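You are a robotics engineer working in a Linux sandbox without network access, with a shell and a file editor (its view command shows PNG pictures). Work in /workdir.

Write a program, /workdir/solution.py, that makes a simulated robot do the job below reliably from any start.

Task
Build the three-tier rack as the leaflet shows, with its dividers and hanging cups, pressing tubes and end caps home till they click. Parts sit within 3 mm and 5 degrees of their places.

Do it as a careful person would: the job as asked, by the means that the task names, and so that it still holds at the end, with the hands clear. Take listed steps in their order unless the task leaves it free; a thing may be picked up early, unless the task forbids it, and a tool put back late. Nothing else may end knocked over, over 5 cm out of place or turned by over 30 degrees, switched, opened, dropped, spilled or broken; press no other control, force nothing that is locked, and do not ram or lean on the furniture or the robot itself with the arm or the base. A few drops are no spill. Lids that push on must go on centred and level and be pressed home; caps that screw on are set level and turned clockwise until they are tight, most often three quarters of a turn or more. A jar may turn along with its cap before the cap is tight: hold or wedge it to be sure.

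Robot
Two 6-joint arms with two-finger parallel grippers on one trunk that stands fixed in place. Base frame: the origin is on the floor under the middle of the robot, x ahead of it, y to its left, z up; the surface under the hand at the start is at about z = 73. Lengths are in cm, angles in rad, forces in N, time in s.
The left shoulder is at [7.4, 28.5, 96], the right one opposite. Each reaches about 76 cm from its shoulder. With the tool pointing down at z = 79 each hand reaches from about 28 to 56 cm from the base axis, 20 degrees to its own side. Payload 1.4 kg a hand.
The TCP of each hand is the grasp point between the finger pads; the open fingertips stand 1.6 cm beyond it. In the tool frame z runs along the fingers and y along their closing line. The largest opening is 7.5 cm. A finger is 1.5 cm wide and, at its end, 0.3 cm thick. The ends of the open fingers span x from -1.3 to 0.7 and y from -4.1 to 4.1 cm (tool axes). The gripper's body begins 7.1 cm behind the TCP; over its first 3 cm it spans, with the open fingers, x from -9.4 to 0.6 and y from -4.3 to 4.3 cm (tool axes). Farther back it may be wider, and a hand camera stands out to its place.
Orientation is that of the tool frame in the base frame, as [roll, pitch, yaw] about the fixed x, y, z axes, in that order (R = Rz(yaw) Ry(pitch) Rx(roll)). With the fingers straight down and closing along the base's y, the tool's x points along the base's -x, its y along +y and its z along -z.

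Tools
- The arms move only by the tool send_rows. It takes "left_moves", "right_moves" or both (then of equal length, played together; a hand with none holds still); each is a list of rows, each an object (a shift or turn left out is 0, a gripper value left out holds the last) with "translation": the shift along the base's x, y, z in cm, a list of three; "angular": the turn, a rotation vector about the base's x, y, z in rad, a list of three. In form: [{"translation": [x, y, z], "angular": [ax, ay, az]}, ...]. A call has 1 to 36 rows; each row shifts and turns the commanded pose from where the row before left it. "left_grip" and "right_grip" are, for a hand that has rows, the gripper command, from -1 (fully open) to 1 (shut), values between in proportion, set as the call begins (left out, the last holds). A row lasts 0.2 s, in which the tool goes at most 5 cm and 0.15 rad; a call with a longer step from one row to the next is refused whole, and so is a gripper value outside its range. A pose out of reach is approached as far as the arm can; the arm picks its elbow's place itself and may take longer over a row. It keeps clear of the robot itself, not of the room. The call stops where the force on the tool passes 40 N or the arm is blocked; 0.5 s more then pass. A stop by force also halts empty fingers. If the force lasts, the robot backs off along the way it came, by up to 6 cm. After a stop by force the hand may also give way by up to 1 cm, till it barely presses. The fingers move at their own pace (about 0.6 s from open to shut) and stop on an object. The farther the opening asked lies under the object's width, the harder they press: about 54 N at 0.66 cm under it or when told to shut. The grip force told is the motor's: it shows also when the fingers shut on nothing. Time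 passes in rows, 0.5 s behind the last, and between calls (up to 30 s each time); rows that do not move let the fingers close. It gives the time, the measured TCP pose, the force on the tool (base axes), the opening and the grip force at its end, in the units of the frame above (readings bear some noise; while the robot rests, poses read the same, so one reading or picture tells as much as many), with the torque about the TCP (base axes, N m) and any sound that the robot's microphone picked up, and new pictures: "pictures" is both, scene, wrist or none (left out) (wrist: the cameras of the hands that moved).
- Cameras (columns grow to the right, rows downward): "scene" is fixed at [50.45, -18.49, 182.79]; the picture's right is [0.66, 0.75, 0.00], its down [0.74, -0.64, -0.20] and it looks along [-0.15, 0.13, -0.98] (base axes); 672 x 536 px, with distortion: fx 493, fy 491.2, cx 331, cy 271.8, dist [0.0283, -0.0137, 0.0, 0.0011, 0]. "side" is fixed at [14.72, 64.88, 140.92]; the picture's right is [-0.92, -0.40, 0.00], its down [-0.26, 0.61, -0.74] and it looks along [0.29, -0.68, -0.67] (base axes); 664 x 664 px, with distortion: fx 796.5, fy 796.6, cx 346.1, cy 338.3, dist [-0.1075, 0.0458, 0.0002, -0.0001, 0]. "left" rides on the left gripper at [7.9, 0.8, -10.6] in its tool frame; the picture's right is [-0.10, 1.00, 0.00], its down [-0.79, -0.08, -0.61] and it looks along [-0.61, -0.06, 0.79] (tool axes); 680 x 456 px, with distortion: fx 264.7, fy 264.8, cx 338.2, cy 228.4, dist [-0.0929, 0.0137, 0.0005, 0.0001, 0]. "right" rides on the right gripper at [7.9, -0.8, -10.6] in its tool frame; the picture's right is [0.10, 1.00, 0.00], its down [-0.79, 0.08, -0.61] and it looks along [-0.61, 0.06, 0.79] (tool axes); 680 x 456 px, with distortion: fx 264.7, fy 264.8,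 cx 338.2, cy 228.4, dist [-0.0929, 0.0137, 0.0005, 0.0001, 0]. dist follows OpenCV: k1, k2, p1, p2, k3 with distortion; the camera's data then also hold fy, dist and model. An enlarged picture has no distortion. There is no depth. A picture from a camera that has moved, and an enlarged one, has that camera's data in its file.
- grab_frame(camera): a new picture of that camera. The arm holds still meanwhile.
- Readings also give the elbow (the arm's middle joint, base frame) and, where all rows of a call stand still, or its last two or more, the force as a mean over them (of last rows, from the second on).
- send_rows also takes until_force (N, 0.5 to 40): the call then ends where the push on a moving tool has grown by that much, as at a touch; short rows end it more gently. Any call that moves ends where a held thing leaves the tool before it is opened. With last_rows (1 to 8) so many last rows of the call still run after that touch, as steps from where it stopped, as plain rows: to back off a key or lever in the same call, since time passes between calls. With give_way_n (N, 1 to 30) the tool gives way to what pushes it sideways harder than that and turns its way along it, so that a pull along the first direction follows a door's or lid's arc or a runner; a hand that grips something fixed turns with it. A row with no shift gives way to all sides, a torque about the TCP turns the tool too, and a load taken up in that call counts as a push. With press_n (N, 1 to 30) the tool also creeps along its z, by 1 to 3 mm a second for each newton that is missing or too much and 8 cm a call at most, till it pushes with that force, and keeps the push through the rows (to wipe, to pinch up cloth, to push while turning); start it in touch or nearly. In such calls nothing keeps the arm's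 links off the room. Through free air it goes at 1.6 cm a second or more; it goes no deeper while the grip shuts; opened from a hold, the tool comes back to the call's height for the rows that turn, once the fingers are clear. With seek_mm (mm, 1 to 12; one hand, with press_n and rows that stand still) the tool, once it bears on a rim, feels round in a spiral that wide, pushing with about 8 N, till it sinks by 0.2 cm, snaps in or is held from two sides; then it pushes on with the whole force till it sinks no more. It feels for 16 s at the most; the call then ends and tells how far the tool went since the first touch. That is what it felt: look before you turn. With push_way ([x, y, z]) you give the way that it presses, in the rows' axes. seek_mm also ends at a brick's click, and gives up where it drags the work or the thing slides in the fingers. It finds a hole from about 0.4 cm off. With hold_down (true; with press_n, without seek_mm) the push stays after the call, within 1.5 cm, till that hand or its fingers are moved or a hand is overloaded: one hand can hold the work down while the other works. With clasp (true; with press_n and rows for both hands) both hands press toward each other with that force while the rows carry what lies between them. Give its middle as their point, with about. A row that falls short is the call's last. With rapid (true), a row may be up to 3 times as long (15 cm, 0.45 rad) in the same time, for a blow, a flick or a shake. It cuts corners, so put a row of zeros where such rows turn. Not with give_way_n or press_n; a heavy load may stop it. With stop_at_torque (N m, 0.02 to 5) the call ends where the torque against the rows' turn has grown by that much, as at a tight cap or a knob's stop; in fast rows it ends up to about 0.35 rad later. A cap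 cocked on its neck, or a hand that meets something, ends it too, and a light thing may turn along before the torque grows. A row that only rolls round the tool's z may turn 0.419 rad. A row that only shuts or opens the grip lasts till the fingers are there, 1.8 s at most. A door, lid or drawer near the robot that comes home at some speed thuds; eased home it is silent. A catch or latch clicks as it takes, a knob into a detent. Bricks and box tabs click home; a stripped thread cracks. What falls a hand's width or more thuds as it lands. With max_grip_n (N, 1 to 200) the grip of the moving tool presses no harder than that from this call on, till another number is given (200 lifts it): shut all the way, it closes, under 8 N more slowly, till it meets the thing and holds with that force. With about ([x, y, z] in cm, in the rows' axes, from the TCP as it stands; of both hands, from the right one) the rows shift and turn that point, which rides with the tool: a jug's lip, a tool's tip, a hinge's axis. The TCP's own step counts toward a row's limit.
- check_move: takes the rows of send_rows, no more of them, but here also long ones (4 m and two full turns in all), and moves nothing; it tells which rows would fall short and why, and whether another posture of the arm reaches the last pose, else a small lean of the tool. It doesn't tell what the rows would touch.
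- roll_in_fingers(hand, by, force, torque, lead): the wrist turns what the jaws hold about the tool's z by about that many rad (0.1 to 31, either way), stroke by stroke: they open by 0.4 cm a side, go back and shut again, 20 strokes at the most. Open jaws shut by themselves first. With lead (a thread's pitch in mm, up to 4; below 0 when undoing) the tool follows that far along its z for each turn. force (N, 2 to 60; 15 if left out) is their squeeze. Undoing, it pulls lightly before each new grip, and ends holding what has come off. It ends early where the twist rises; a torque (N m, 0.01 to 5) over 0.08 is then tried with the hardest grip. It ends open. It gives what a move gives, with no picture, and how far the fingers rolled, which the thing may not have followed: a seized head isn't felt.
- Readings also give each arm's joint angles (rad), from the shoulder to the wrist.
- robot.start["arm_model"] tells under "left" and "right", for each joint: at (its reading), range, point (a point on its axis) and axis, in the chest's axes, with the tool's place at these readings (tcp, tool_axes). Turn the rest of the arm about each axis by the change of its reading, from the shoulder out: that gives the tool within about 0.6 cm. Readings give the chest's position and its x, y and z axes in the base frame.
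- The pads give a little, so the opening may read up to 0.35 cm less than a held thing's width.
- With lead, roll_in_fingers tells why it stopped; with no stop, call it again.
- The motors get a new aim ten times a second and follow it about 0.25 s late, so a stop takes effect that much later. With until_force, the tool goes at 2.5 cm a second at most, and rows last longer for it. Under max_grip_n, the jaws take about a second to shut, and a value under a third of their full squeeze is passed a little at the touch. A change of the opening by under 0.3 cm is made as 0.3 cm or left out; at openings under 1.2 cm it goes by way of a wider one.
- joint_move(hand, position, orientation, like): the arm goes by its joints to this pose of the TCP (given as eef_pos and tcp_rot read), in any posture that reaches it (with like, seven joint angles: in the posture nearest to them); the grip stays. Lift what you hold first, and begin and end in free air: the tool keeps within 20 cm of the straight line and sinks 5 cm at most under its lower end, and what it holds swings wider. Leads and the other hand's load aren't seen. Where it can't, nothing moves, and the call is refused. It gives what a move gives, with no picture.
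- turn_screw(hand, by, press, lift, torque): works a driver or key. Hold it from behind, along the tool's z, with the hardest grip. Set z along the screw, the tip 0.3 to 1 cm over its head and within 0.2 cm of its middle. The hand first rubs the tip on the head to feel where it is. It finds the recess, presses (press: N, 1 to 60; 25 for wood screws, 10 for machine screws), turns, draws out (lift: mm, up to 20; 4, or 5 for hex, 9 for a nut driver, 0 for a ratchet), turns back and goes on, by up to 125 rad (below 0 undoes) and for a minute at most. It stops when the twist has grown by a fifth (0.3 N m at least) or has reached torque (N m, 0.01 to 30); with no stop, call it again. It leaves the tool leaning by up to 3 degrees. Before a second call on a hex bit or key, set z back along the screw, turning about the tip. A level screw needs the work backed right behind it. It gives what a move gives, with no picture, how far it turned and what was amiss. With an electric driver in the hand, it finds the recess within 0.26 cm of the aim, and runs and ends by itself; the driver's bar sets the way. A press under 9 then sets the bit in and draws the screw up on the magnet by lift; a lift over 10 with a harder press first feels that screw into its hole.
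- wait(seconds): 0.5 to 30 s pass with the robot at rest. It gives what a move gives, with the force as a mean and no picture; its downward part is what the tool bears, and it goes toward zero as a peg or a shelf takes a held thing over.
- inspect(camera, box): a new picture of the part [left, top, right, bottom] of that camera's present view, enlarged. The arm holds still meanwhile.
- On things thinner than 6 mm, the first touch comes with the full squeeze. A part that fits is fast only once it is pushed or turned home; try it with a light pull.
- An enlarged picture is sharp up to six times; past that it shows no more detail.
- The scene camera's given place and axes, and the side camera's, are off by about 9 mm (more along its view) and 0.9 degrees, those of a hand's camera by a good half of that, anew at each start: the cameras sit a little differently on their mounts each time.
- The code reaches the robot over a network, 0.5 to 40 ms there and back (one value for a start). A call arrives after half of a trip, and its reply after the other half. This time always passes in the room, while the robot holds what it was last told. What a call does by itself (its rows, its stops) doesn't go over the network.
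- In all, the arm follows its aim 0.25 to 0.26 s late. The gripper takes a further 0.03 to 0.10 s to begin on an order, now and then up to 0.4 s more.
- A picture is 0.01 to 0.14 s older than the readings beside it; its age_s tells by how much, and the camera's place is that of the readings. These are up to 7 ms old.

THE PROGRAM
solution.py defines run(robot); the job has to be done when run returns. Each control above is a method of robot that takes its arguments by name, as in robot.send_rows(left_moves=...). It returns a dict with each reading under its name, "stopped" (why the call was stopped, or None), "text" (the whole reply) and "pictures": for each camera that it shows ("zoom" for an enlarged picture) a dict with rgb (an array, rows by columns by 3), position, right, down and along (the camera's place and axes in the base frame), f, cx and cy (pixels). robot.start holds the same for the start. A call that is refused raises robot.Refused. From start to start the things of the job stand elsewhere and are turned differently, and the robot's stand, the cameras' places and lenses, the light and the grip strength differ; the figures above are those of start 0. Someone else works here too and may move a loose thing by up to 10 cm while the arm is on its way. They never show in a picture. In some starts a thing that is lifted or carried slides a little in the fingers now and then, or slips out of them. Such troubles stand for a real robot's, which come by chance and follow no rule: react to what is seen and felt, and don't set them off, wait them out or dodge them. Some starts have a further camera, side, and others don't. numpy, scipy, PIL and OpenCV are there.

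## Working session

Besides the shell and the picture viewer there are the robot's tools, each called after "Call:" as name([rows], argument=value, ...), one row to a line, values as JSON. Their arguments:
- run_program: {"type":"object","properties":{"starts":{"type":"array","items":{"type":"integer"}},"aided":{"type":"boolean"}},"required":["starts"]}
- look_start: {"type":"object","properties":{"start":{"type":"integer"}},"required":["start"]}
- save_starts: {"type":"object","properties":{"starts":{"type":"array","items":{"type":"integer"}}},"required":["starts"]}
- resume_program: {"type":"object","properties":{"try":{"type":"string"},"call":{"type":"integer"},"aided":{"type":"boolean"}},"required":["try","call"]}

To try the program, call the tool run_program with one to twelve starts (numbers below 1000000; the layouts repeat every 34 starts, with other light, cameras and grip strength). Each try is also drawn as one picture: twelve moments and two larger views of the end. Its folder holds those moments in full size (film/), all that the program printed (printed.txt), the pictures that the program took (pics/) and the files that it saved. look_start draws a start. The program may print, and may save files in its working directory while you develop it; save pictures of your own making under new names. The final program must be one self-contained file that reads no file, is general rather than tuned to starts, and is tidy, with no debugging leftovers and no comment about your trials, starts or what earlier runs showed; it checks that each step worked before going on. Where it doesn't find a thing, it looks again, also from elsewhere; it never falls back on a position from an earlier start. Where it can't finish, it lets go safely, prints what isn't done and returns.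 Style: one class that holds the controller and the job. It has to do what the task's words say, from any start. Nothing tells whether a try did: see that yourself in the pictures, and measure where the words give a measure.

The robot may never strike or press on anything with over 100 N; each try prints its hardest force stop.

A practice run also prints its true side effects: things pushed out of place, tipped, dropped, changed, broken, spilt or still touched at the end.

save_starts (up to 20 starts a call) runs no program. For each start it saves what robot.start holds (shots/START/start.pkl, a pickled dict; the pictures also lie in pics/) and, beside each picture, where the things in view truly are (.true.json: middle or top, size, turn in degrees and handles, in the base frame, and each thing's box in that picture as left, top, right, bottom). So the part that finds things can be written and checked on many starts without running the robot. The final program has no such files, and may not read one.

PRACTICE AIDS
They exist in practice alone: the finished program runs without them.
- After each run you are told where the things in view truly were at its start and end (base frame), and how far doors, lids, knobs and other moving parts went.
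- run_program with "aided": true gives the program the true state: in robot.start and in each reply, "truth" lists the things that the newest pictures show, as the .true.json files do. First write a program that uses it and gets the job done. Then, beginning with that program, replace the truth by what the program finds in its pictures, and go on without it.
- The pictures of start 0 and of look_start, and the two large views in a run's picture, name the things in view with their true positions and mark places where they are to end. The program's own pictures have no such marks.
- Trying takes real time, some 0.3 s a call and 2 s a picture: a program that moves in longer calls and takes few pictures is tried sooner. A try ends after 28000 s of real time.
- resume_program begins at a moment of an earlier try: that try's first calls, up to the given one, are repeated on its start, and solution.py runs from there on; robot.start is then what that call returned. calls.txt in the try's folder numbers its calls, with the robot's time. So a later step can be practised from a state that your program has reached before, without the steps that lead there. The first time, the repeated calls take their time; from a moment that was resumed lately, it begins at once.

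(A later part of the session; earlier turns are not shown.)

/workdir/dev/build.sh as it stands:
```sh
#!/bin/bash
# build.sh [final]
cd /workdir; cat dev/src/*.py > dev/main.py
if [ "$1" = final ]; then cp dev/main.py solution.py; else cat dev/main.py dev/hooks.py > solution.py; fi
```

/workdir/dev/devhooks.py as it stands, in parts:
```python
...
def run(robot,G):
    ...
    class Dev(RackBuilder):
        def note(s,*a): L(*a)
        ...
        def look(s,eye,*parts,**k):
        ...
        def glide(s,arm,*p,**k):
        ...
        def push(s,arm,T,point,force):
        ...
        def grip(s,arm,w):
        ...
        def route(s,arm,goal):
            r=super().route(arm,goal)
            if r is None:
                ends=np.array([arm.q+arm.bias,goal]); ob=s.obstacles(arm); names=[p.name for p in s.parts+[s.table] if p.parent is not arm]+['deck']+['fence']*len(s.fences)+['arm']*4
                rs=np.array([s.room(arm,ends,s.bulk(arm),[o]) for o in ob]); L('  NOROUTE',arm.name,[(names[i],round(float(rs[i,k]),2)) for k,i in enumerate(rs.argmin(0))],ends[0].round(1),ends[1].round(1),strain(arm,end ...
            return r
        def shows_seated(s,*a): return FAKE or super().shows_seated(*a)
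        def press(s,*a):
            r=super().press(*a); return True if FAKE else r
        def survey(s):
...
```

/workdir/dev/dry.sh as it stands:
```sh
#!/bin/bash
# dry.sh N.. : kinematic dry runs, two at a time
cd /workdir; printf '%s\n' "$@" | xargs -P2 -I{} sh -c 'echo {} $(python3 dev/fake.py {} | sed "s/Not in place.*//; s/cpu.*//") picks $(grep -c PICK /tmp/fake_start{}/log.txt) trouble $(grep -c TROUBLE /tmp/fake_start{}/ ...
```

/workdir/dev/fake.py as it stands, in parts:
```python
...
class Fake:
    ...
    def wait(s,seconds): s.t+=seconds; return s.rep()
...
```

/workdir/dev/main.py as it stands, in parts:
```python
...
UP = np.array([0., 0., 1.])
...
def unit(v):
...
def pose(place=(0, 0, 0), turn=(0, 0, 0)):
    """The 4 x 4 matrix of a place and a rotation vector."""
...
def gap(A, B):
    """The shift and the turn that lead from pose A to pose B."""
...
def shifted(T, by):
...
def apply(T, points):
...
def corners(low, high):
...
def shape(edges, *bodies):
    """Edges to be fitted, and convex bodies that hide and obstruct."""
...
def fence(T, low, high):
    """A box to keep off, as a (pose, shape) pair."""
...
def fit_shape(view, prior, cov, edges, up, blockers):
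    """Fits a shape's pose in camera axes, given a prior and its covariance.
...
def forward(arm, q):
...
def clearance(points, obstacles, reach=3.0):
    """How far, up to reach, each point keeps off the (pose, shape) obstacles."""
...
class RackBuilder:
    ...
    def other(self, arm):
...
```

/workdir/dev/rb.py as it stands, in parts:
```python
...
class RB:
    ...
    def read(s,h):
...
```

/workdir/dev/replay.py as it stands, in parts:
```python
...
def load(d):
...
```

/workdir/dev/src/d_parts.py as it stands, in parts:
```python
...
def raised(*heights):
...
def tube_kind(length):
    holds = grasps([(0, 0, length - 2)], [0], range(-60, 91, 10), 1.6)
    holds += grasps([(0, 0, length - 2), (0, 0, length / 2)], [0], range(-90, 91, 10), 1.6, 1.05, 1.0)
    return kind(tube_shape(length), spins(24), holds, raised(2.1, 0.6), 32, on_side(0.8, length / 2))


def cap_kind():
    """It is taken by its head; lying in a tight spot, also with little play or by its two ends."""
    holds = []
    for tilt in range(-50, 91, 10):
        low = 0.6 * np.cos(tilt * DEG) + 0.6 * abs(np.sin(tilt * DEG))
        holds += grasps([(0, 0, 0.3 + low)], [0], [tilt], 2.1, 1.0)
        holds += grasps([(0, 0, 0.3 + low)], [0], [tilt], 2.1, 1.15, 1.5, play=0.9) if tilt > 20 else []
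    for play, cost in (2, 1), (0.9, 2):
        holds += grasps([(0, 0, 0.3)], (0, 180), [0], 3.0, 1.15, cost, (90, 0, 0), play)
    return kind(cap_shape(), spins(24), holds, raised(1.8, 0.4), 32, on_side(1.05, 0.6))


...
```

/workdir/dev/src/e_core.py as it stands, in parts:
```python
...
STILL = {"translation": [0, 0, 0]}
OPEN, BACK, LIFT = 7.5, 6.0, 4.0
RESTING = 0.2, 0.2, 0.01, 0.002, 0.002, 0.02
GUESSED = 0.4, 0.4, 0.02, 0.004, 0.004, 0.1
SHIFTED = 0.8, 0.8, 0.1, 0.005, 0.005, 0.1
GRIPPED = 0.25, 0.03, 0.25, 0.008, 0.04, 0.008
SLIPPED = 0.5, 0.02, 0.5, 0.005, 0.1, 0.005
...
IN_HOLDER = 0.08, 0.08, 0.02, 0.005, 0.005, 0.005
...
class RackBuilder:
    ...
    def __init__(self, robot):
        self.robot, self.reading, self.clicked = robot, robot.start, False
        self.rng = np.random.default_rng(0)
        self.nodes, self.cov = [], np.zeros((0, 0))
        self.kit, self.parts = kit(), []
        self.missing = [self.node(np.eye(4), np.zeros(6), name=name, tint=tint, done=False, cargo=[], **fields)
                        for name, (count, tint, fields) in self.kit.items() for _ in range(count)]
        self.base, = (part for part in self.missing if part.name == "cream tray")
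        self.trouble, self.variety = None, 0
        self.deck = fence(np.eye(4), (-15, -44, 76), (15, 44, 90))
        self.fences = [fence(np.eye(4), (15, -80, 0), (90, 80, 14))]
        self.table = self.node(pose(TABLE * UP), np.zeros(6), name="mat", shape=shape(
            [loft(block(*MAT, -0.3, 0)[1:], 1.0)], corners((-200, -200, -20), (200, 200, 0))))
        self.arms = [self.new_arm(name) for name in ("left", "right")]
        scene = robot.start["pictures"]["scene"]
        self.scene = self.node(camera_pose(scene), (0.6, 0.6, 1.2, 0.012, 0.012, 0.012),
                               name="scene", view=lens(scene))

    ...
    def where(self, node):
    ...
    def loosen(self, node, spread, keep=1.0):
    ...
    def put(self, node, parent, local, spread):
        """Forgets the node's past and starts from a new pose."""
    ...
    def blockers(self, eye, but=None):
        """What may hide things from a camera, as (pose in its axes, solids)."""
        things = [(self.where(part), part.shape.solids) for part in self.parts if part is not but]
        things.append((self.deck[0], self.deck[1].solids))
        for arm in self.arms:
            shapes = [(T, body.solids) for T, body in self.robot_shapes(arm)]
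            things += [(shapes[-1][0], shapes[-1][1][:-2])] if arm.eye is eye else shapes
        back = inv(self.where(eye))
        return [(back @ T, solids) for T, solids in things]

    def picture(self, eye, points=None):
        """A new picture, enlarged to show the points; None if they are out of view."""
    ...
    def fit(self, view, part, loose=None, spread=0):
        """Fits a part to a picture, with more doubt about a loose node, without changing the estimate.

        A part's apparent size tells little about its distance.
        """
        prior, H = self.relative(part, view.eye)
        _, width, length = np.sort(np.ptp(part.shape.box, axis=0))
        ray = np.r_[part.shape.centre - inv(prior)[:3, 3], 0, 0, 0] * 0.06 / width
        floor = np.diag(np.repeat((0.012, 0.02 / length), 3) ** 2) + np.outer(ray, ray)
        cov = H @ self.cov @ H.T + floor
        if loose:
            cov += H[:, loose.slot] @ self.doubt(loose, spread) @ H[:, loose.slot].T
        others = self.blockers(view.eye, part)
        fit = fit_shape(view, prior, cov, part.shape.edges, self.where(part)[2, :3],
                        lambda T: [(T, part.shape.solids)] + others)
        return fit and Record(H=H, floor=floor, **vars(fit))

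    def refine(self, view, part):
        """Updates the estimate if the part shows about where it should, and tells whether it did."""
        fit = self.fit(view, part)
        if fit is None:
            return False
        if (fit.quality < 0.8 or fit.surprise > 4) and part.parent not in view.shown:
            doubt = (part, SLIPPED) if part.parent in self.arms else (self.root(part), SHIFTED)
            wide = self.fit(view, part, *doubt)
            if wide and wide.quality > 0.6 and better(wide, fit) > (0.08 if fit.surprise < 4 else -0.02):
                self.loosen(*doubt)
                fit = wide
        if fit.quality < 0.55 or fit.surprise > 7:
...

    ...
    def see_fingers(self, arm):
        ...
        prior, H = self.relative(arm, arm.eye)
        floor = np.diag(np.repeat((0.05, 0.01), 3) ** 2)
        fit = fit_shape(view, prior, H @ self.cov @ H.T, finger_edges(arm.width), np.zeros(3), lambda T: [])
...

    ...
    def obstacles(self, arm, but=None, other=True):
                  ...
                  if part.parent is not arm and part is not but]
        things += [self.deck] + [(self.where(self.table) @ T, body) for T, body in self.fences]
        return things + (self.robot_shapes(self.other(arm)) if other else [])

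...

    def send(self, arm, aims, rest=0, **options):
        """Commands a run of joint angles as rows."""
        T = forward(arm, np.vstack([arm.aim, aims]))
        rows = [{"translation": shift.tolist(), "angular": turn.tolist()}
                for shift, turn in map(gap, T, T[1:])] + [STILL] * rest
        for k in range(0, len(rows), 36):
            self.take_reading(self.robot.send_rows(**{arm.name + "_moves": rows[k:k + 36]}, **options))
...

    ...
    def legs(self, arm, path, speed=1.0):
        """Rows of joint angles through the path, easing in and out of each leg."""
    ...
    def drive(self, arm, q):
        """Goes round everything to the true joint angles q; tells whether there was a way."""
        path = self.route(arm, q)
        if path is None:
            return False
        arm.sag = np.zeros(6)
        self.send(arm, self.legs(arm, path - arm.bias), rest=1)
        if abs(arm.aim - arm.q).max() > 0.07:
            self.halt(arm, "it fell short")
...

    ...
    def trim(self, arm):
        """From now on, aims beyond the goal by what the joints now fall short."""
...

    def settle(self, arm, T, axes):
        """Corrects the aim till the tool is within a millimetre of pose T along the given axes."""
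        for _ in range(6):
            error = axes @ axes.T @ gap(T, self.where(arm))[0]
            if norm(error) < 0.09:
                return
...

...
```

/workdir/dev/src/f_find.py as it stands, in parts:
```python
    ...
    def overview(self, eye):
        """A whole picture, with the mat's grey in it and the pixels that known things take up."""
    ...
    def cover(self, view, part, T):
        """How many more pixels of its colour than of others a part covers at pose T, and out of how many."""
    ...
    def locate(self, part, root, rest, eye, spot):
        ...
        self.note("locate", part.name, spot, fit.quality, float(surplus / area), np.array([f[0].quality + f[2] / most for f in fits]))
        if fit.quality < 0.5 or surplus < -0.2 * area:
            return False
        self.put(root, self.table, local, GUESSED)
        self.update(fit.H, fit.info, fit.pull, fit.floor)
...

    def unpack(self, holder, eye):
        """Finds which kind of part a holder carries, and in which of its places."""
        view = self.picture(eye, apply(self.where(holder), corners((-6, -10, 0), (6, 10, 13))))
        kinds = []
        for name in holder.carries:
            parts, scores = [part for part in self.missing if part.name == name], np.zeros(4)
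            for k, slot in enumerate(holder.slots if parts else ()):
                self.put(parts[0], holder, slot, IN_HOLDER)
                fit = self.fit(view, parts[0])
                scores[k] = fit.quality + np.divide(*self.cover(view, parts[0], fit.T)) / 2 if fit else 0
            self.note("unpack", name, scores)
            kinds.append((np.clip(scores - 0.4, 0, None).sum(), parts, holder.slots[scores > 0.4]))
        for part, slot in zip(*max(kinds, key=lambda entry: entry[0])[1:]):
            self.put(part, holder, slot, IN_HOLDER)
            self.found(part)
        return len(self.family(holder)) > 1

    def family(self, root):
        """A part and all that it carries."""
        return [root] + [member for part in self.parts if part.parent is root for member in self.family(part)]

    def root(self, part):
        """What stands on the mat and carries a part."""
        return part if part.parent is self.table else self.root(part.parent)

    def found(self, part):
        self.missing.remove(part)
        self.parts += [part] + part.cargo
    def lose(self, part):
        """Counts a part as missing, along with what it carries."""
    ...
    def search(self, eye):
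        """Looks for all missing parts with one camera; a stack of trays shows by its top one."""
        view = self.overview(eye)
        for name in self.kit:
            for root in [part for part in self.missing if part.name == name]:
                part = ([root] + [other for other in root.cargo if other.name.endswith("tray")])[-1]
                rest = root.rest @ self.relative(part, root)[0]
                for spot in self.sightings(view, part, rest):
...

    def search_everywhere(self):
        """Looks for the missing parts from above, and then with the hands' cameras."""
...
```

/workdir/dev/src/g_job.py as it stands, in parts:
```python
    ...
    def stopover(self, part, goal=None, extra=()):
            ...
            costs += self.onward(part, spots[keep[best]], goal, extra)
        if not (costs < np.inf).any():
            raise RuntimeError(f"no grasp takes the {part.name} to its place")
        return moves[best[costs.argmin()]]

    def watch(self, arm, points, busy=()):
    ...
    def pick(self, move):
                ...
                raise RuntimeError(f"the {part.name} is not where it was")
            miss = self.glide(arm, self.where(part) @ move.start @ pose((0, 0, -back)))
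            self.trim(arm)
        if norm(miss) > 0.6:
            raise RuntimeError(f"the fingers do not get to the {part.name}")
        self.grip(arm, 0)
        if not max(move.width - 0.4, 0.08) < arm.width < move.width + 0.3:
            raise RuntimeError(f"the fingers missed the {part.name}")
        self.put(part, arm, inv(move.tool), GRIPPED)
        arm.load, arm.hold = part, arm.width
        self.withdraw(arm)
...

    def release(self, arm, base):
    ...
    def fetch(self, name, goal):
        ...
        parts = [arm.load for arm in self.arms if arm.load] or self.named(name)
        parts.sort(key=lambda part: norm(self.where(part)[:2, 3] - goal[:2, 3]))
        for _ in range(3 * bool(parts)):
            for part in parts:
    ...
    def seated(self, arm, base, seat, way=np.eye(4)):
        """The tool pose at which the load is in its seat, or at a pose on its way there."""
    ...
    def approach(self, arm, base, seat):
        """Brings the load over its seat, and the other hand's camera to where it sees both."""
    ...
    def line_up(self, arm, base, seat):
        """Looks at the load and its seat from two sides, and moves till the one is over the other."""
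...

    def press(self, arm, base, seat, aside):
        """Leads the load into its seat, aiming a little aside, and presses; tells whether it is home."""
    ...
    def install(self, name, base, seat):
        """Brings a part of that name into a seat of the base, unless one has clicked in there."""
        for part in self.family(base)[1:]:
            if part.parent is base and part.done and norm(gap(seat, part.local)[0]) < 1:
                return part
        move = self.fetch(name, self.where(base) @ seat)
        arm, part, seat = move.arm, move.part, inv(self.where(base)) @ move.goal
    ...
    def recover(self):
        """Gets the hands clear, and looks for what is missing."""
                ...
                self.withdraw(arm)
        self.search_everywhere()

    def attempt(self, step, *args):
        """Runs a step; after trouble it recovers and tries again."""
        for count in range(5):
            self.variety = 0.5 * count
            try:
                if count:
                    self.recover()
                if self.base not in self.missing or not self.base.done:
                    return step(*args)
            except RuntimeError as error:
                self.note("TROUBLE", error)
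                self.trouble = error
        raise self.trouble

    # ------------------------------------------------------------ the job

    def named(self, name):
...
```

```bash
cd /workdir; cp -r dev/src bak/src_020; python3 - <<'E'
import re
def sub(f,a,b):
    p='dev/src/'+f; s=open(p).read(); assert s.count(a)==1,(f,a,s.count(a)); open(p,'w').write(s.replace(a,b))
# A: occlusion stays as at the prior's distance
sub('e_core.py','''        ray = np.r_[part.shape.centre - inv(prior)[:3, 3], 0, 0, 0] * 0.06 / width
''','''        ray = np.r_[part.shape.centre - inv(prior)[:3, 3], 0, 0, 0] * 0.06 / width
''')
sub('e_core.py','''        others = self.blockers(view.eye, part)
        fit = fit_shape(view, prior, cov, part.shape.edges, self.where(part)[2, :3],
                        lambda T: [(T, part.shape.solids)] + others)
        return''','''        others, sight = self.blockers(view.eye, part), unit(apply(prior, part.shape.centre))

        def blockers(T):
            farther = pose(sight * (sight @ gap(prior, T)[0]))
            return [(T, part.shape.solids)] + [(farther @ other, solids) for other, solids in others]

        fit = fit_shape(view, prior, cov, part.shape.edges, self.where(part)[2, :3], blockers)
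        return''')
# E: no edge-on look at a held divider
sub('e_core.py','''        """Updates the estimate if the part shows about where it should, and tells whether it did."""
        fit = self.fit(view, part)
''','''        """Updates the estimate if the part shows about where it should, and tells whether it did."""
        edge_on = part.name == "divider" and part.parent is view.eye.parent
        fit = None if edge_on else self.fit(view, part)
''')
sub('e_core.py','np.repeat((0.05, 0.01), 3) ** 2)','np.square((0.05, 0.025, 0.05, 0.01, 0.01, 0.01)))')
# D: mast, check_move
sub('e_core.py','''        self.deck = fence(np.eye(4), (-15, -44, 76), (15, 44, 90))
''','''        self.trunk = np.eye(4), shape([], corners((-15, -44, 76), (15, 44, 90)), corners((-6, -4, 90), (4, 4, 170)))
''')
sub('e_core.py','things.append((self.deck[0], self.deck[1].solids))','things.append((self.trunk[0], self.trunk[1].solids))')
sub('e_core.py','things += [self.deck] +','things += [self.trunk] +')
sub('e_core.py','''    def send(self, arm, aims, rest=0, **options):
        """Commands a run of joint angles as rows."""
        T = forward(arm, np.vstack([arm.aim, aims]))
        rows = [{"translation": shift.tolist(), "angular": turn.tolist()}
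                for shift, turn in map(gap, T, T[1:])] + [STILL] * rest
''','''    def rows(self, arm, aims):
        T = forward(arm, np.vstack([arm.aim, aims]))
        return [{"translation": shift.tolist(), "angular": turn.tolist()} for shift, turn in map(gap, T, T[1:])]

    def allowed(self, arm, aims):
        """Whether the robot itself would follow a run of joint angles."""
        rows = self.rows(arm, aims[::-1][::len(aims) // 36 + 1][::-1])
        with suppress(self.robot.Refused):
            return "short" not in self.robot.check_move(**{arm.name + "_moves": rows})["text"]
        return True

    def send(self, arm, aims, rest=0, **options):
        """Commands a run of joint angles as rows."""
        rows = self.rows(arm, aims) + [STILL] * rest
''')
sub('e_core.py','''        path = self.route(arm, q)
        if path is None:
            return False
        arm.sag = np.zeros(6)
        self.send(arm, self.legs(arm, path - arm.bias), rest=1)
''','''        for _ in range(3):
            path = self.route(arm, q)
            if path is None:
                return False
            aims = self.legs(arm, path - arm.bias)
            if self.allowed(arm, aims):
                break
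        else:
            return False
        arm.sag = np.zeros(6)
        self.send(arm, aims, rest=1)
''')
sub('e_core.py','''    def settle(self, arm, T, axes):
        """Corrects the aim till the tool is within a millimetre of pose T along the given axes."""
        for _ in range(6):
            error = axes @ axes.T @ gap(T, self.where(arm))[0]
            if norm(error) < 0.09:''','''    def settle(self, arm, T, axes, within=0.09, goes=6):
        """Corrects the aim till the tool is close to pose T along the given axes."""
        for _ in range(goes):
            error = axes @ axes.T @ gap(T, self.where(arm))[0]
            if norm(error) < within:''')
sub('e_core.py','self.trouble, self.variety = None, 0','self.variety = 0')
# B: pick
sub('g_job.py','''            miss = self.glide(arm, self.where(part) @ move.start @ pose((0, 0, -back)))
            self.trim(arm)
        if norm(miss) > 0.6:
            raise RuntimeError(f"the fingers do not get to the {part.name}")
        self.grip(arm, 0)
        if not max(move.width - 0.4, 0.08) < arm.width < move.width + 0.3:
            raise RuntimeError(f"the fingers missed the {part.name}")
        self.put(part, arm, inv(move.tool), GRIPPED)
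''','''            T = self.where(part) @ move.start @ pose((0, 0, -back))
            if not back:
                self.trim(arm)
            miss = self.glide(arm, T)
        if norm(miss) > 0.7:
            raise RuntimeError(f"the fingers do not get to the {part.name}")
        self.settle(arm, T, np.eye(3), 0.25, 2)
        miss = (inv(self.where(arm)) @ T)[:3, 3] * (1, 0, 1)
        self.grip(arm, 0)
        if not max(move.width - 0.4, 0.08) < arm.width < move.width + 0.3:
            raise RuntimeError(f"the fingers missed the {part.name}")
        self.put(part, arm, shifted(inv(move.tool), miss), GRIPPED)
''')
# C: regrip
s=open('dev/src/g_job.py').read()
a=s.index('    def press(self'); b=s.index('    def shows_seated')
s=s[:a]+'''    def lead_in(self, arm, base, seat, aside):
        """Leads the load into its seat, aiming a little aside; tells whether it got past the rim."""
        part = arm.load
        axes = (self.where(base) @ seat)[:3, :part.tight]
        way = [shifted(self.seated(arm, base, seat, step), axes @ aside[:part.tight]) for step in part.way]
        self.settle(arm, way[0], axes)
        for T in way[1:]:
            if self.glide(arm, T, pace=0.3)[2] > 0.7 and T is not way[-1]:
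                return False
        if part.name == "cup":
            self.settle(arm, self.seated(arm, base, seat, part.way[-1]), axes)
        return True

    def press(self, arm, base, seat):
        """Pushes the load down, ever harder till it clicks; tells whether it is deep in its seat."""
        part, point, home = arm.load, (self.where(base) @ seat)[:3, 3], self.seated(arm, base, seat)
        down = unit(0.08 * unit((self.where(base)[:3, 3] - point) * (1, 1, 0)) * (part.force > 0) - UP)
        height = max(gap(home, self.where(arm))[0][2], 0)
        if height < 0.45 and part.name == "cup":
            return True
        arm.sag = np.zeros(6)
        for force in np.arange(3, part.force + 4, 2.5):
            self.push(arm, shifted(home, height * UP), point, force * down)
            height = max(gap(home, self.where(arm))[0][2], 0)
            if self.clicked or height > 0.8 and force > 5:
                break
        self.push(arm, shifted(home, height * UP), point, 0 * UP)
        return height < 0.5

    def regrip(self, arm, base, seat):
        """Takes the load higher up while it stands in its seat, lest the fingers bear on the rim."""
        self.grip(arm, arm.opening)
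        self.glide(arm, shifted(self.seated(arm, base, seat), 0.55 * UP))
        self.grip(arm, 0)
        self.put(arm.load, arm, inv(self.where(arm)) @ self.where(base) @ seat @ pose(0.15 * UP), GRIPPED)

    def go_home(self, arm, base, seat, aside):
        """One go at setting the load into its seat; tells whether it is home."""
        self.clicked = False
        try:
            deep = self.lead_in(arm, base, seat, aside) and self.press(arm, base, seat)
            if deep and arm.load.force and not self.clicked:
                self.note("REGRIP", arm.load.name)
                self.regrip(arm, base, seat)
                self.press(arm, base, seat)
        except RuntimeError:
            if not (arm.load.force and self.clicked):
                raise
        return self.clicked if arm.load.force else deep

    def insert(self, arm, base, seat):
        """Sets the load into its seat, in up to five goes that aim ever farther round it, and lets go."""
        part, turn = arm.load, self.rng.uniform(0, 2 * np.pi)
        self.approach(arm, base, seat)
        for go in range(5):
            self.line_up(arm, base, seat)
            turn += 2.4
            if self.go_home(arm, base, seat, 0.12 * go ** 0.5 * np.array([np.cos(turn), np.sin(turn)])):
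                part.done = part.force > 0
                return self.release(arm, base)
            self.note("AGAIN", part.name)
            self.glide(arm, self.seated(arm, base, seat, part.way[0]), pace=0.6)
            self.trim(arm)
            self.loosen(part, np.multiply(SLIPPED, 0.3))
        raise RuntimeError(f"the {part.name} does not go in")

'''+s[b:]
open('dev/src/g_job.py','w').write(s)
sub('d_parts.py','raised(2.1, 0.6), 32','raised(2.1, 0.6), 22')
sub('d_parts.py','raised(1.8, 0.4), 32','raised(1.8, 0.4), 22')
sub('g_job.py','''        self.search_everywhere()

    def attempt(self, step, *args):
        """Runs a step; after trouble it recovers and tries again."""
        for count in range(5):
            self.variety = 0.5 * count
            try:
                if count:
                    self.recover()
                if self.base not in self.missing or not self.base.done:
                    return step(*args)
            except RuntimeError as error:
                self.note("TROUBLE", error)
                self.trouble = error
        raise self.trouble
''','''        self.search_everywhere()
        if self.base in self.missing and self.base.done:
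            raise RuntimeError("the rack is not to be found")

    def attempt(self, step, *args):
        """Runs a step; after trouble it recovers and tries again, with more and more variety."""
        for count in range(ATTEMPTS):
            self.variety = 2 * count / ATTEMPTS
            try:
                if count:
                    self.recover()
                return step(*args)
            except RuntimeError as error:
                self.note("TROUBLE", error)
                if count == ATTEMPTS - 1:
                    raise error
''')
sub('e_core.py','OPEN, BACK, LIFT = 7.5, 6.0, 4.0\n','OPEN, BACK, LIFT = 7.5, 6.0, 4.0\nATTEMPTS = 7\n')
# F: holders are looked into again
s=open('dev/src/f_find.py').read()
a=s.index('    def unpack(self'); b=s.index('    def family')
s=s[:a]+'''    def unpack(self, holder, eye):
        """Finds which kind of part a holder carries, and in which of its places; tells whether it has any."""
        slots = np.array([slot for slot in holder.slots if not self.occupant(holder, slot)])
        wanted = {name: [part for part in self.missing if part.name == name] for name in holder.carries}
        if len(slots) == 0 or not any(wanted.values()):
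            return False
        view = self.picture(eye, apply(self.where(holder), corners((-6, -10, 0), (6, 10, 13))))
        scores = {name: np.zeros(len(slots)) for name in wanted}
        for (name, parts), (k, slot) in product(wanted.items(), enumerate(slots)):
            if parts and view:
                self.put(parts[0], holder, slot, IN_HOLDER)
                fit = self.fit(view, parts[0])
                scores[name][k] = fit.quality + np.divide(*self.cover(view, parts[0], fit.T)) / 2 if fit else 0
        self.note("unpack", scores)
        name = max(scores, key=lambda name: np.clip(scores[name] - 0.65, 0, None).sum())
        for part, slot in zip(wanted[name], slots[scores[name] > 0.65]):
            self.put(part, holder, slot, IN_HOLDER)
            self.found(part)
            holder.carries = [name]
        return len(self.family(holder)) > 1

    def occupant(self, base, seat):
        """The part that is known to be in a seat of the base, if any."""
        parts = [part for part in self.parts if part.parent is base and norm(gap(seat, part.local)[0]) < 1]
        return parts[0] if parts else None

'''+s[b:]
open('dev/src/f_find.py','w').write(s)
sub('f_find.py','''        view = self.overview(eye)
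        for name in self.kit:''','''        view = self.overview(eye)
        for holder in self.named("holder") + self.named("divider holder"):
            if self.look(eye, holder)[0]:
                self.unpack(holder, eye)
        for name in self.kit:''')
sub('g_job.py','''        for part in self.family(base)[1:]:
            if part.parent is base and part.done and norm(gap(seat, part.local)[0]) < 1:
                return part
''','''        part = self.occupant(base, seat)
        if part and part.done:
            return part
''')
sub('g_job.py','''        parts.sort(key=lambda part: norm(self.where(part)[:2, 3] - goal[:2, 3]))
''','''        parts.sort(key=lambda part: norm(self.where(part)[:2, 3] - goal[:2, 3]))
''')
E
sed -i "s/\['deck'\]/['trunk']/; s/def press(s,\*a):/def go_home(s,*a):/; s/r=super().press(\*a); return True if FAKE else r/s.clicked=FAKE; r=super().go_home(*a); return True if FAKE else r/" dev/devhooks.py; cat dev/fake.py dev/devlib.py; cat /tmp/all.sh dev/t8.py
```

```text
"""kinematic fake robot for dry runs: python dev/fake.py START"""
import sys,pickle,os,time; sys.path.insert(0,'/workdir'); import solution as S, numpy as np
from scipy.spatial.transform import Rotation
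class Fake:
    class Refused(Exception): pass
    def __init__(s,n):
        s.start=pickle.load(open(f'/workdir/shots/{n}/start.pkl','rb')); s.A={h:S.arm_model(s.start,h) for h in('left','right')}
        s.T={h:S.forward(a,np.array(s.start[h+'_joint angles'])[S.JOINTS]) for h,a in s.A.items()}; s.w=dict(left=7.5,right=7.5); s.t=0
        s.M={h:np.linalg.inv(s.T[h])@S.camera_pose(s.start['pictures'][h]) for h in s.A}
    def rep(s):
        r=dict(s.start,stopped=None,pictures={},time_s=s.t,text='')
        for h,a in s.A.items(): r[h+'_joint angles']=np.insert(S.inverse(a,s.T[h]),2,0); r[h+'_width']=s.w[h]; r[h+'_eef_pos']=s.T[h][:3,3]
        return r
    def send_rows(s,**kw):
        for h in s.A:
            rows=kw.get(h+'_moves',[]); assert len(rows)<=36; s.t+=.2*len(rows)+.25
            for r in rows:
                d=np.array(r['translation']); w=np.array(r.get('angular',[0,0,0]),float); assert np.linalg.norm(d)<=5 and np.linalg.norm(w)<=.15,(d,w)
                s.T[h][:3,3]+=d; s.T[h][:3,:3]=Rotation.from_rotvec(w).as_matrix()@s.T[h][:3,:3]
            if h+'_grip' in kw: s.w[h]=3.75*(1-kw[h+'_grip'])
        return s.rep()
    def wait(s,seconds): s.t+=seconds; return s.rep()
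    def grab_frame(s,camera,box=None):
        p=dict(s.start['pictures'][camera]); s.t+=1
        if camera in s.A:
            C=s.T[camera]@s.M[camera]; p.update(position=C[:3,3],right=C[:3,0],down=C[:3,1],along=C[:3,2])
        return dict(stopped=None,text='',pictures={camera:p})
    inspect=grab_frame
if __name__=='__main__':
    n=int(sys.argv[1]); os.makedirs(f'/tmp/fake_start{n}',exist_ok=True); os.chdir(f'/tmp/fake_start{n}'); t=time.time(); F=Fake(n); S.run(F); print('cpu',time.time()-t,'sim',F.t)
"""dev helpers used by hooks"""
import pickle,json,time,os,sys
import numpy as np
np.set_printoptions(precision=3,suppress=True,linewidth=190)
class Logged:
    """robot proxy: counts calls and keeps light copies of the replies"""
    def __init__(s,robot,keep=False):
        s.robot=robot; s.start=robot.start; s.Refused=robot.Refused; s.n=0; s.log=[]; s.keep=keep; s.tag=''; s.last=robot.start
    def light(s,r): return dict(r,pictures={k:dict(p,rgb=(p['rgb'].shape,int(p['rgb'].sum()))) for k,p in (r.get('pictures') or {}).items()})
    def __getattr__(s,name):
        def call(**kw):
            r=getattr(s.robot,name)(**kw); s.n+=1
            if 'time_s' in r: s.last=r
            if not s.keep: s.log.append((name,kw,s.light(r)))
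            if s.keep: s.log.append(dict(n=s.n,name=name,tag=s.tag,kw=kw,r=r,last={k:v for k,v in s.last.items() if k!='pictures'}))
            return r
        return call
cd /workdir; cat dev/src/*.py > dev/main.py; (python3 dev/t8.py 0 1 2 3 4 5 -v > /tmp/o1.txt & python3 dev/t8.py 6 7 8 9 10 11 -v > /tmp/o2.txt; wait); cat /tmp/o1.txt /tmp/o2.txt > /tmp/o.txt; grep -v '^ ' /tmp/o.txt;  awk '/locate/{print}' /tmp/o.txt | sed 's/\[[^]]*\]//g' | awk '{q=$(NF-1); s=$NF; if (q<0.72 || s<0.3) printf "%s;", $0}' | tr -s ' ' | sed 's/locate//g'
"""offline survey test on mosaics: t8.py N.. [-v]"""
import sys,pickle,json,time; sys.path.insert(0,'/workdir/dev'); import numpy as np,cv2
import main; from main import *
np.set_printoptions(precision=2,suppress=True,linewidth=190)
V='-v' in sys.argv
class Zoom:
    def __init__(s,n): s.__dict__.update(pickle.load(open(f'/workdir/runs/017_start{n}/mosaic.pkl','rb')))
    def grab_frame(s,camera): return dict(pictures={camera:s.whole})
    def inspect(s,camera,box):
        p=dict(s.whole); v=lens(p); k=v.size[0]/(box[2]-box[0]); f=p['f']*k
        cx,cy=(p['cx']-box[0])*k,(p['cy']-box[1])*k
        x,y=np.meshgrid((np.arange(v.size[0])+.5-cx)/f,(np.arange(v.size[1])+.5-cy)/f); X=np.stack([x,y,0*x+1],-1)
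        u=project(v,X).astype(np.float32); im=cv2.remap(p['rgb'],u[...,0],u[...,1],cv2.INTER_CUBIC)
        for t in s.tiles:
            w=lens(t); u=project(w,X@camera_pose(p)[:3,:3].T@camera_pose(t)[:3,:3]).astype(np.float32); m=((u>=0)&(u<=w.size-1)).all(-1)
            if m.any(): im[m]=cv2.remap(cv2.GaussianBlur(t['rgb'],(0,0),max(.01,.4*(5/k-1))),u[...,0],u[...,1],cv2.INTER_LINEAR)[m]
        p.update(rgb=im,f=f,fy=f,cx=cx,cy=cy,dist=None); s.n+=1; cv2.imwrite('/tmp/z%d.png'%s.n,im[...,::-1]); return dict(pictures={'zoom':p})
class D(RackBuilder):
    def fit(s,view,part,*a):
        f=super().fit(view,part,*a)
        if f:
            im=view.rgb[...,::-1].copy()
            for p,ok in zip(project(view,apply(f.T,f.line.points)),f.found): cv2.circle(im,tuple(np.round(p*8).astype(int)),8,(0,255,0) if ok else (0,0,255),-1,cv2.LINE_AA,3)
            view.k=getattr(view,'k',0)+1; u=project(view,apply(f.T,part.shape.centre)).astype(int).clip(130,view.size-130); cv2.imwrite('/tmp/f%d_%d_%d.png'%(n,F.n,view.k),im[u[1]-130:u[1]+130,u[0]-130:u[0]+130])
        return f
    def note(s,*a):
        if V: print('   ',F.n,*[np.round(x,2) if isinstance(x,float) else x for x in a])
for n in map(int,[a for a in sys.argv[1:] if a!='-v']):
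    t=time.time(); F=Zoom(n); F.n=0; B=D(F); B.take_reading(F.reading); B.find_mat(); B.search(B.scene)
    v=lens(F.whole); im=(255*(v.rgb[...,::-1]/255.)**.7).astype(np.uint8); im=cv2.resize(im,None,fx=2,fy=2); back=inv(B.where(B.scene))
    for p in B.parts+[B.table]:
        T=back@B.where(p); l=outline(v,T,p.shape.edges,UP,[(T,p.shape.solids)])
        for u in project(v,apply(T,l.points)): cv2.circle(im,tuple(np.round((2*u+.5)*8).astype(int)),3,(0,0,255) if p.parent is B.table else (255,0,0),-1,cv2.LINE_AA,3)
    u=project(v,apply(back@B.where(B.table),corners((-22,-48,0),(20,48,0))))*2; lo=u.min(0).clip(0).astype(int); hi=u.max(0).astype(int); cv2.imwrite('/tmp/s%d.png'%n,im[lo[1]:hi[1],lo[0]:hi[0]])
    th=json.load(open(f'/workdir/shots/{n}/pics/000_scene.true.json'))['things']; cups=[t for t in th if 'cup' in t['name']]; err=[]
    for p in [p for p in B.parts if p.name=='cup']:
        T=B.where(p); c=min(cups,key=lambda t:norm(t['centre'][:2]-T[:2,3])); err.append(int((np.degrees(np.arctan2(T[1,0],T[0,0]))-c['yaw']+180)%360-180))
    print(n,'%.0fs'%(time.time()-t),F.n,'missing',[p.name for p in B.missing],'loose',[p.name for p in B.parts if p.parent is B.table and p.name.split()[-1] in('cap','tube','divider')],'cupyaw',err)
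    if '-v' in sys.argv:
        vw=B.overview(B.scene); tt=tints(vw)-B.scene.grey; o={}
        for p in B.parts:
            m=silhouette(vw,[(back@B.where(p),p.shape.solids)])&~silhouette(vw,[(back@B.where(c),c.shape.solids) for c in B.parts if c.parent is p])
            o.setdefault(p.name,[]).append(tt[cv2.erode(m.astype(np.uint8),None)>0] if p.name!='divider' else tt[m])
        print('  T',n,B.scene.grey,*['%s %s'%(k,np.median(np.vstack(x),0)) for k,x in o.items() if k in('holder','blue tube','white tube','cap','cream tray','cup')])
```

```bash
cd /workdir; cat > dev/ed.py <<'E'
def sub(f,a,b):
    p='/workdir/dev/src/'+f; s=open(p).read(); assert s.count(a)==1,(f,a,s.count(a)); open(p,'w').write(s.replace(a,b))
def cut(f,a,b,new):
    p='/workdir/dev/src/'+f; s=open(p).read(); i=s.index(a); j=s.index(b,i) if b else len(s); open(p,'w').write(s[:i]+new+s[j:])
E
python3 - <<'E'
import sys; sys.path.insert(0,'dev')
from ed import *
sub('f_find.py','''            if self.look(eye, holder)[0]:
''','''            if any(part.name in holder.carries for part in self.missing) and self.look(eye, holder)[0]:
''')
sub('f_find.py','''        if fit.quality < 0.5 or surplus < -0.2 * area:
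            return False
''','''        others = [(self.where(other), other.shape) for other in self.parts]
        room = clearance(apply(self.where(eye) @ fit.T, part.shape.centre[None]), others)[0]
        if fit.quality < 0.5 or surplus < -0.2 * area or room < 0.1:
            return False
''')
sub('g_job.py','''        if not (costs < np.inf).any():
''','''        if not (costs < np.inf).any():
            if self.variety > 0.8 and part.parent is self.table:
                self.lose(part)
''')
E
python3 - <<'E'
s=open('/workdir/dev/fake.py').read()
s=s.replace("    def wait(s,","    def check_move(s,**kw): return dict(text='every row is in reach')\n    def wait(s,")
open('/workdir/dev/fake.py','w').write(s)
E
sed -n '/def locate/,/def unpack/p' dev/src/f_find.py | tail -16
```

```text
                fits += [(fit, root.local, *self.cover(view, part, fit.T))] if fit else []
        root.local = last
        if not fits:
            return False
        most = max(area for *_, area in fits)
        fit, local, surplus, area = max(fits, key=lambda entry: entry[0].quality + entry[2] / most)
        self.note("locate", part.name, spot, fit.quality, float(surplus / area), np.array([f[0].quality + f[2] / most for f in fits]))
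        others = [(self.where(other), other.shape) for other in self.parts]
        room = clearance(apply(self.where(eye) @ fit.T, part.shape.centre[None]), others)[0]
        if fit.quality < 0.5 or surplus < -0.2 * area or room < 0.1:
            return False
        self.put(root, self.table, local, GUESSED)
        self.update(fit.H, fit.info, fit.pull, fit.floor)
        return True

    def unpack(self, holder, eye):
```

```bash
cd /workdir; python3 - <<'E'
import sys; sys.path.insert(0,'dev')
from ed import *
sub('f_find.py','''        others = [(self.where(other), other.shape) for other in self.parts]
        room = clearance(apply(self.where(eye) @ fit.T, part.shape.centre[None]), others)[0]
''','''        middle = apply(mat @ local @ inv(carry), part.shape.centre[None])
        room, = clearance(middle, [(self.where(other), other.shape) for other in self.parts])
''')
E
dev/build.sh; bash /tmp/all.sh; echo; grep unpack /tmp/o.txt | sed 's/array//g' | cut -c1-170 | head -24
```

```text
0 15s 13 missing [] loose [] cupyaw [0, 0]
1 17s 16 missing ['blue tube', 'blue tube', 'blue tube'] loose ['cap'] cupyaw [1, 1]
2 13s 13 missing [] loose [] cupyaw [0, 0]
3 15s 14 missing [] loose ['cap'] cupyaw [0, 0]
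4 15s 14 missing [] loose ['cap'] cupyaw [0, 0]
5 14s 16 missing [] loose ['cap'] cupyaw [0, 0]
6 16s 15 missing ['blue tube'] loose [] cupyaw [0, 0]
7 16s 15 missing [] loose [] cupyaw [0, 0]
8 16s 16 missing [] loose ['cap', 'cap'] cupyaw [0, 0]
9 14s 14 missing ['blue tube', 'blue tube'] loose [] cupyaw [0, 0]
10 12s 13 missing [] loose [] cupyaw [0, 0]
11 12s 13 missing [] loose [] cupyaw [0, 0]
 5  cup 0.75 0.19 ; 8  holder 0.59 0.32 ; 10  holder 0.82 0.23 ; 14  blue tube 0.42 0.52 ; 15  blue tube 0.26 0.11 ; 16  cap 0.6 0.69 ; 10  holder 0.76 0.26 ; 14  cap 0.84 0.27 ; 10  holder 0.71 0.29 ; 6  holder 0.63 0.61 ; 10  holder 0.66 0.39 ; 14  blue tube 0.31 0.47 ; 15  blue tube 0.32 0.2 ; 10  holder 0.7 0.3 ; 8  holder 0.7 0.49 ; 10  holder 0.7 0.31 ; 14  cap 0.49 0.7 ; 16  cap 0.5 0.7 ; 8  holder 0.71 0.4 ; 10  holder 0.53 0.35 ; 14  blue tube 0.39 0.43 ; 5  cup 0.56 0.73 ; 10  holder 0.7 0.33 ;
    7 unpack {'white tube': ([0.21, 0.25, 0.15, 0.35]), 'blue tube': ([-0.19, -0.29, -0.33, -0.3 ]), 'cap': ([0.93, 1.01, 1.04, 0.98])}
    9 unpack {'white tube': ([0.98, 0.95, 0.98, 1.02]), 'blue tube': ([-0.19,  0.06,  0.06,  0.08]), 'cap': ([0., 0., 0., 0.])}
    11 unpack {'white tube': ([0., 0., 0., 0.]), 'blue tube': ([1.15, 1.15, 1.12, 1.13]), 'cap': ([0., 0., 0., 0.])}
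    13 unpack {'divider': ([1.23, 1.2 , 1.24, 1.24])}
    7 unpack {'white tube': ([-0.02,  0.06,  0.07, -0.42]), 'blue tube': ([-0.33, -0.35, -0.34, -0.42]), 'cap': ([ 0.68,  0.77,  1.02, -0.45])}
    9 unpack {'white tube': ([ 0.02, -0.  ,  0.04,  0.08]), 'blue tube': ([0.85, 0.62, 0.49, 0.57]), 'cap': ([-0.45, -0.37, -0.38, -0.45])}
    11 unpack {'white tube': ([1.33, 1.31, 1.27, 1.3 ]), 'blue tube': ([0.16, 0.13, 0.08, 0.12]), 'cap': ([ 0.29, -0.24,  0.02, -0.02])}
    13 unpack {'divider': ([1.4 , 1.38, 1.33, 1.31])}
    7 unpack {'white tube': ([0.97, 0.96, 0.85, 0.98]), 'blue tube': ([-0.04,  0.08, -0.02,  0.01]), 'cap': ([-0.1 , -0.28, -0.32, -0.21])}
    9 unpack {'white tube': ([0., 0., 0., 0.]), 'blue tube': ([-0.4 , -0.34, -0.41, -0.38]), 'cap': ([0.93, 0.98, 1.04, 1.12])}
    11 unpack {'white tube': ([0., 0., 0., 0.]), 'blue tube': ([1.1 , 1.14, 1.15, 1.16]), 'cap': ([0., 0., 0., 0.])}
    13 unpack {'divider': ([1.32, 1.27, 1.27, 1.26])}
    7 unpack {'white tube': ([-0.11, -0.06, -0.02, -0.42]), 'blue tube': ([-0.43, -0.44, -0.41, -0.44]), 'cap': ([ 1.15,  1.1 ,  1.1 , -0.49])}
    9 unpack {'white tube': ([1.36, 1.33, 1.33, 1.33]), 'blue tube': ([0.12, 0.1 , 0.13, 0.14]), 'cap': ([-0.15, -0.03, -0.2 , -0.07])}
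    11 unpack {'white tube': ([0., 0., 0., 0.]), 'blue tube': ([1.08, 1.05, 1.06, 1.13]), 'cap': ([-0.12, -0.09, -0.06, -0.03])}
    13 unpack {'divider': ([1.37, 1.37, 1.37, 1.37])}
    7 unpack {'white tube': ([ 0.14,  0.09,  0.18, -0.42]), 'blue tube': ([-0.35, -0.34, -0.39, -0.42]), 'cap': ([ 1.13,  1.14,  1.17, -0.49])}
    9 unpack {'white tube': ([1.44, 1.34, 1.35, 1.36]), 'blue tube': ([0.42, 0.06, 0.  , 0.12]), 'cap': ([ 0.23, -0.22, -0.17, -0.05])}
    11 unpack {'white tube': ([0., 0., 0., 0.]), 'blue tube': ([0.85, 0.91, 0.9 , 0.97]), 'cap': ([-0.26, -0.19, -0.14, -0.25])}
    13 unpack {'divider': ([1.43, 1.41, 1.41, 1.4 ])}
    7 unpack {'white tube': ([-0.11, -0.04, -0.13, -0.47]), 'blue tube': ([-0.35, -0.34, -0.33, -0.44]), 'cap': ([ 1.12,  1.17,  1.19, -0.49])}
    9 unpack {'white tube': ([1.32, 1.3 , 1.3 , 1.28]), 'blue tube': ([0.09, 0.09, 0.13, 0.13]), 'cap': ([-0.17, -0.27, -0.12, -0.23])}
    11 unpack {'white tube': ([0., 0., 0., 0.]), 'blue tube': ([-0.39, -0.45, -0.48, -0.46]), 'cap': ([-0.37, -0.43, -0.5 , -0.43])}
    13 unpack {'white tube': ([0., 0., 0., 0.]), 'blue tube': ([1.13, 1.14, 1.15, 1.25]), 'cap': ([-0.18, -0.1 , -0.21, -0.31])}
```

```bash
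cd /workdir; sed -i 's/scores\[name\] - 0.65/scores[name] - 0.35/; s/scores\[name\] > 0.65/scores[name] > 0.35/' dev/src/f_find.py; dev/build.sh; bash /tmp/all.sh; echo; dev/dry.sh 1 8 12 13
```

```text
0 13s 13 missing [] loose [] cupyaw [0, 0]
1 14s 14 missing [] loose ['cap'] cupyaw [1, 1]
2 12s 13 missing [] loose [] cupyaw [0, 0]
3 15s 14 missing [] loose ['cap'] cupyaw [0, 0]
4 15s 14 missing [] loose ['cap'] cupyaw [0, 0]
5 14s 16 missing [] loose ['cap'] cupyaw [0, 0]
6 12s 13 missing [] loose [] cupyaw [0, 0]
7 14s 15 missing [] loose [] cupyaw [0, 0]
8 15s 16 missing [] loose ['cap', 'cap'] cupyaw [0, 0]
9 13s 13 missing [] loose [] cupyaw [0, 0]
10 12s 13 missing [] loose [] cupyaw [0, 0]
11 12s 13 missing [] loose [] cupyaw [0, 0]
 5  cup 0.75 0.19 ; 8  holder 0.59 0.32 ; 10  holder 0.82 0.23 ; 14  cap 0.6 0.69 ; 10  holder 0.76 0.26 ; 14  cap 0.84 0.27 ; 10  holder 0.71 0.29 ; 6  holder 0.63 0.61 ; 10  holder 0.66 0.39 ; 10  holder 0.7 0.3 ; 8  holder 0.7 0.49 ; 10  holder 0.7 0.31 ; 14  cap 0.49 0.7 ; 16  cap 0.5 0.7 ; 8  holder 0.71 0.4 ; 10  holder 0.53 0.35 ; 5  cup 0.56 0.73 ; 10  holder 0.7 0.33 ;
1 picks 24 trouble 0;8 picks 24 trouble 0;12 picks 24 trouble 0;13 picks 23 trouble 0;
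```

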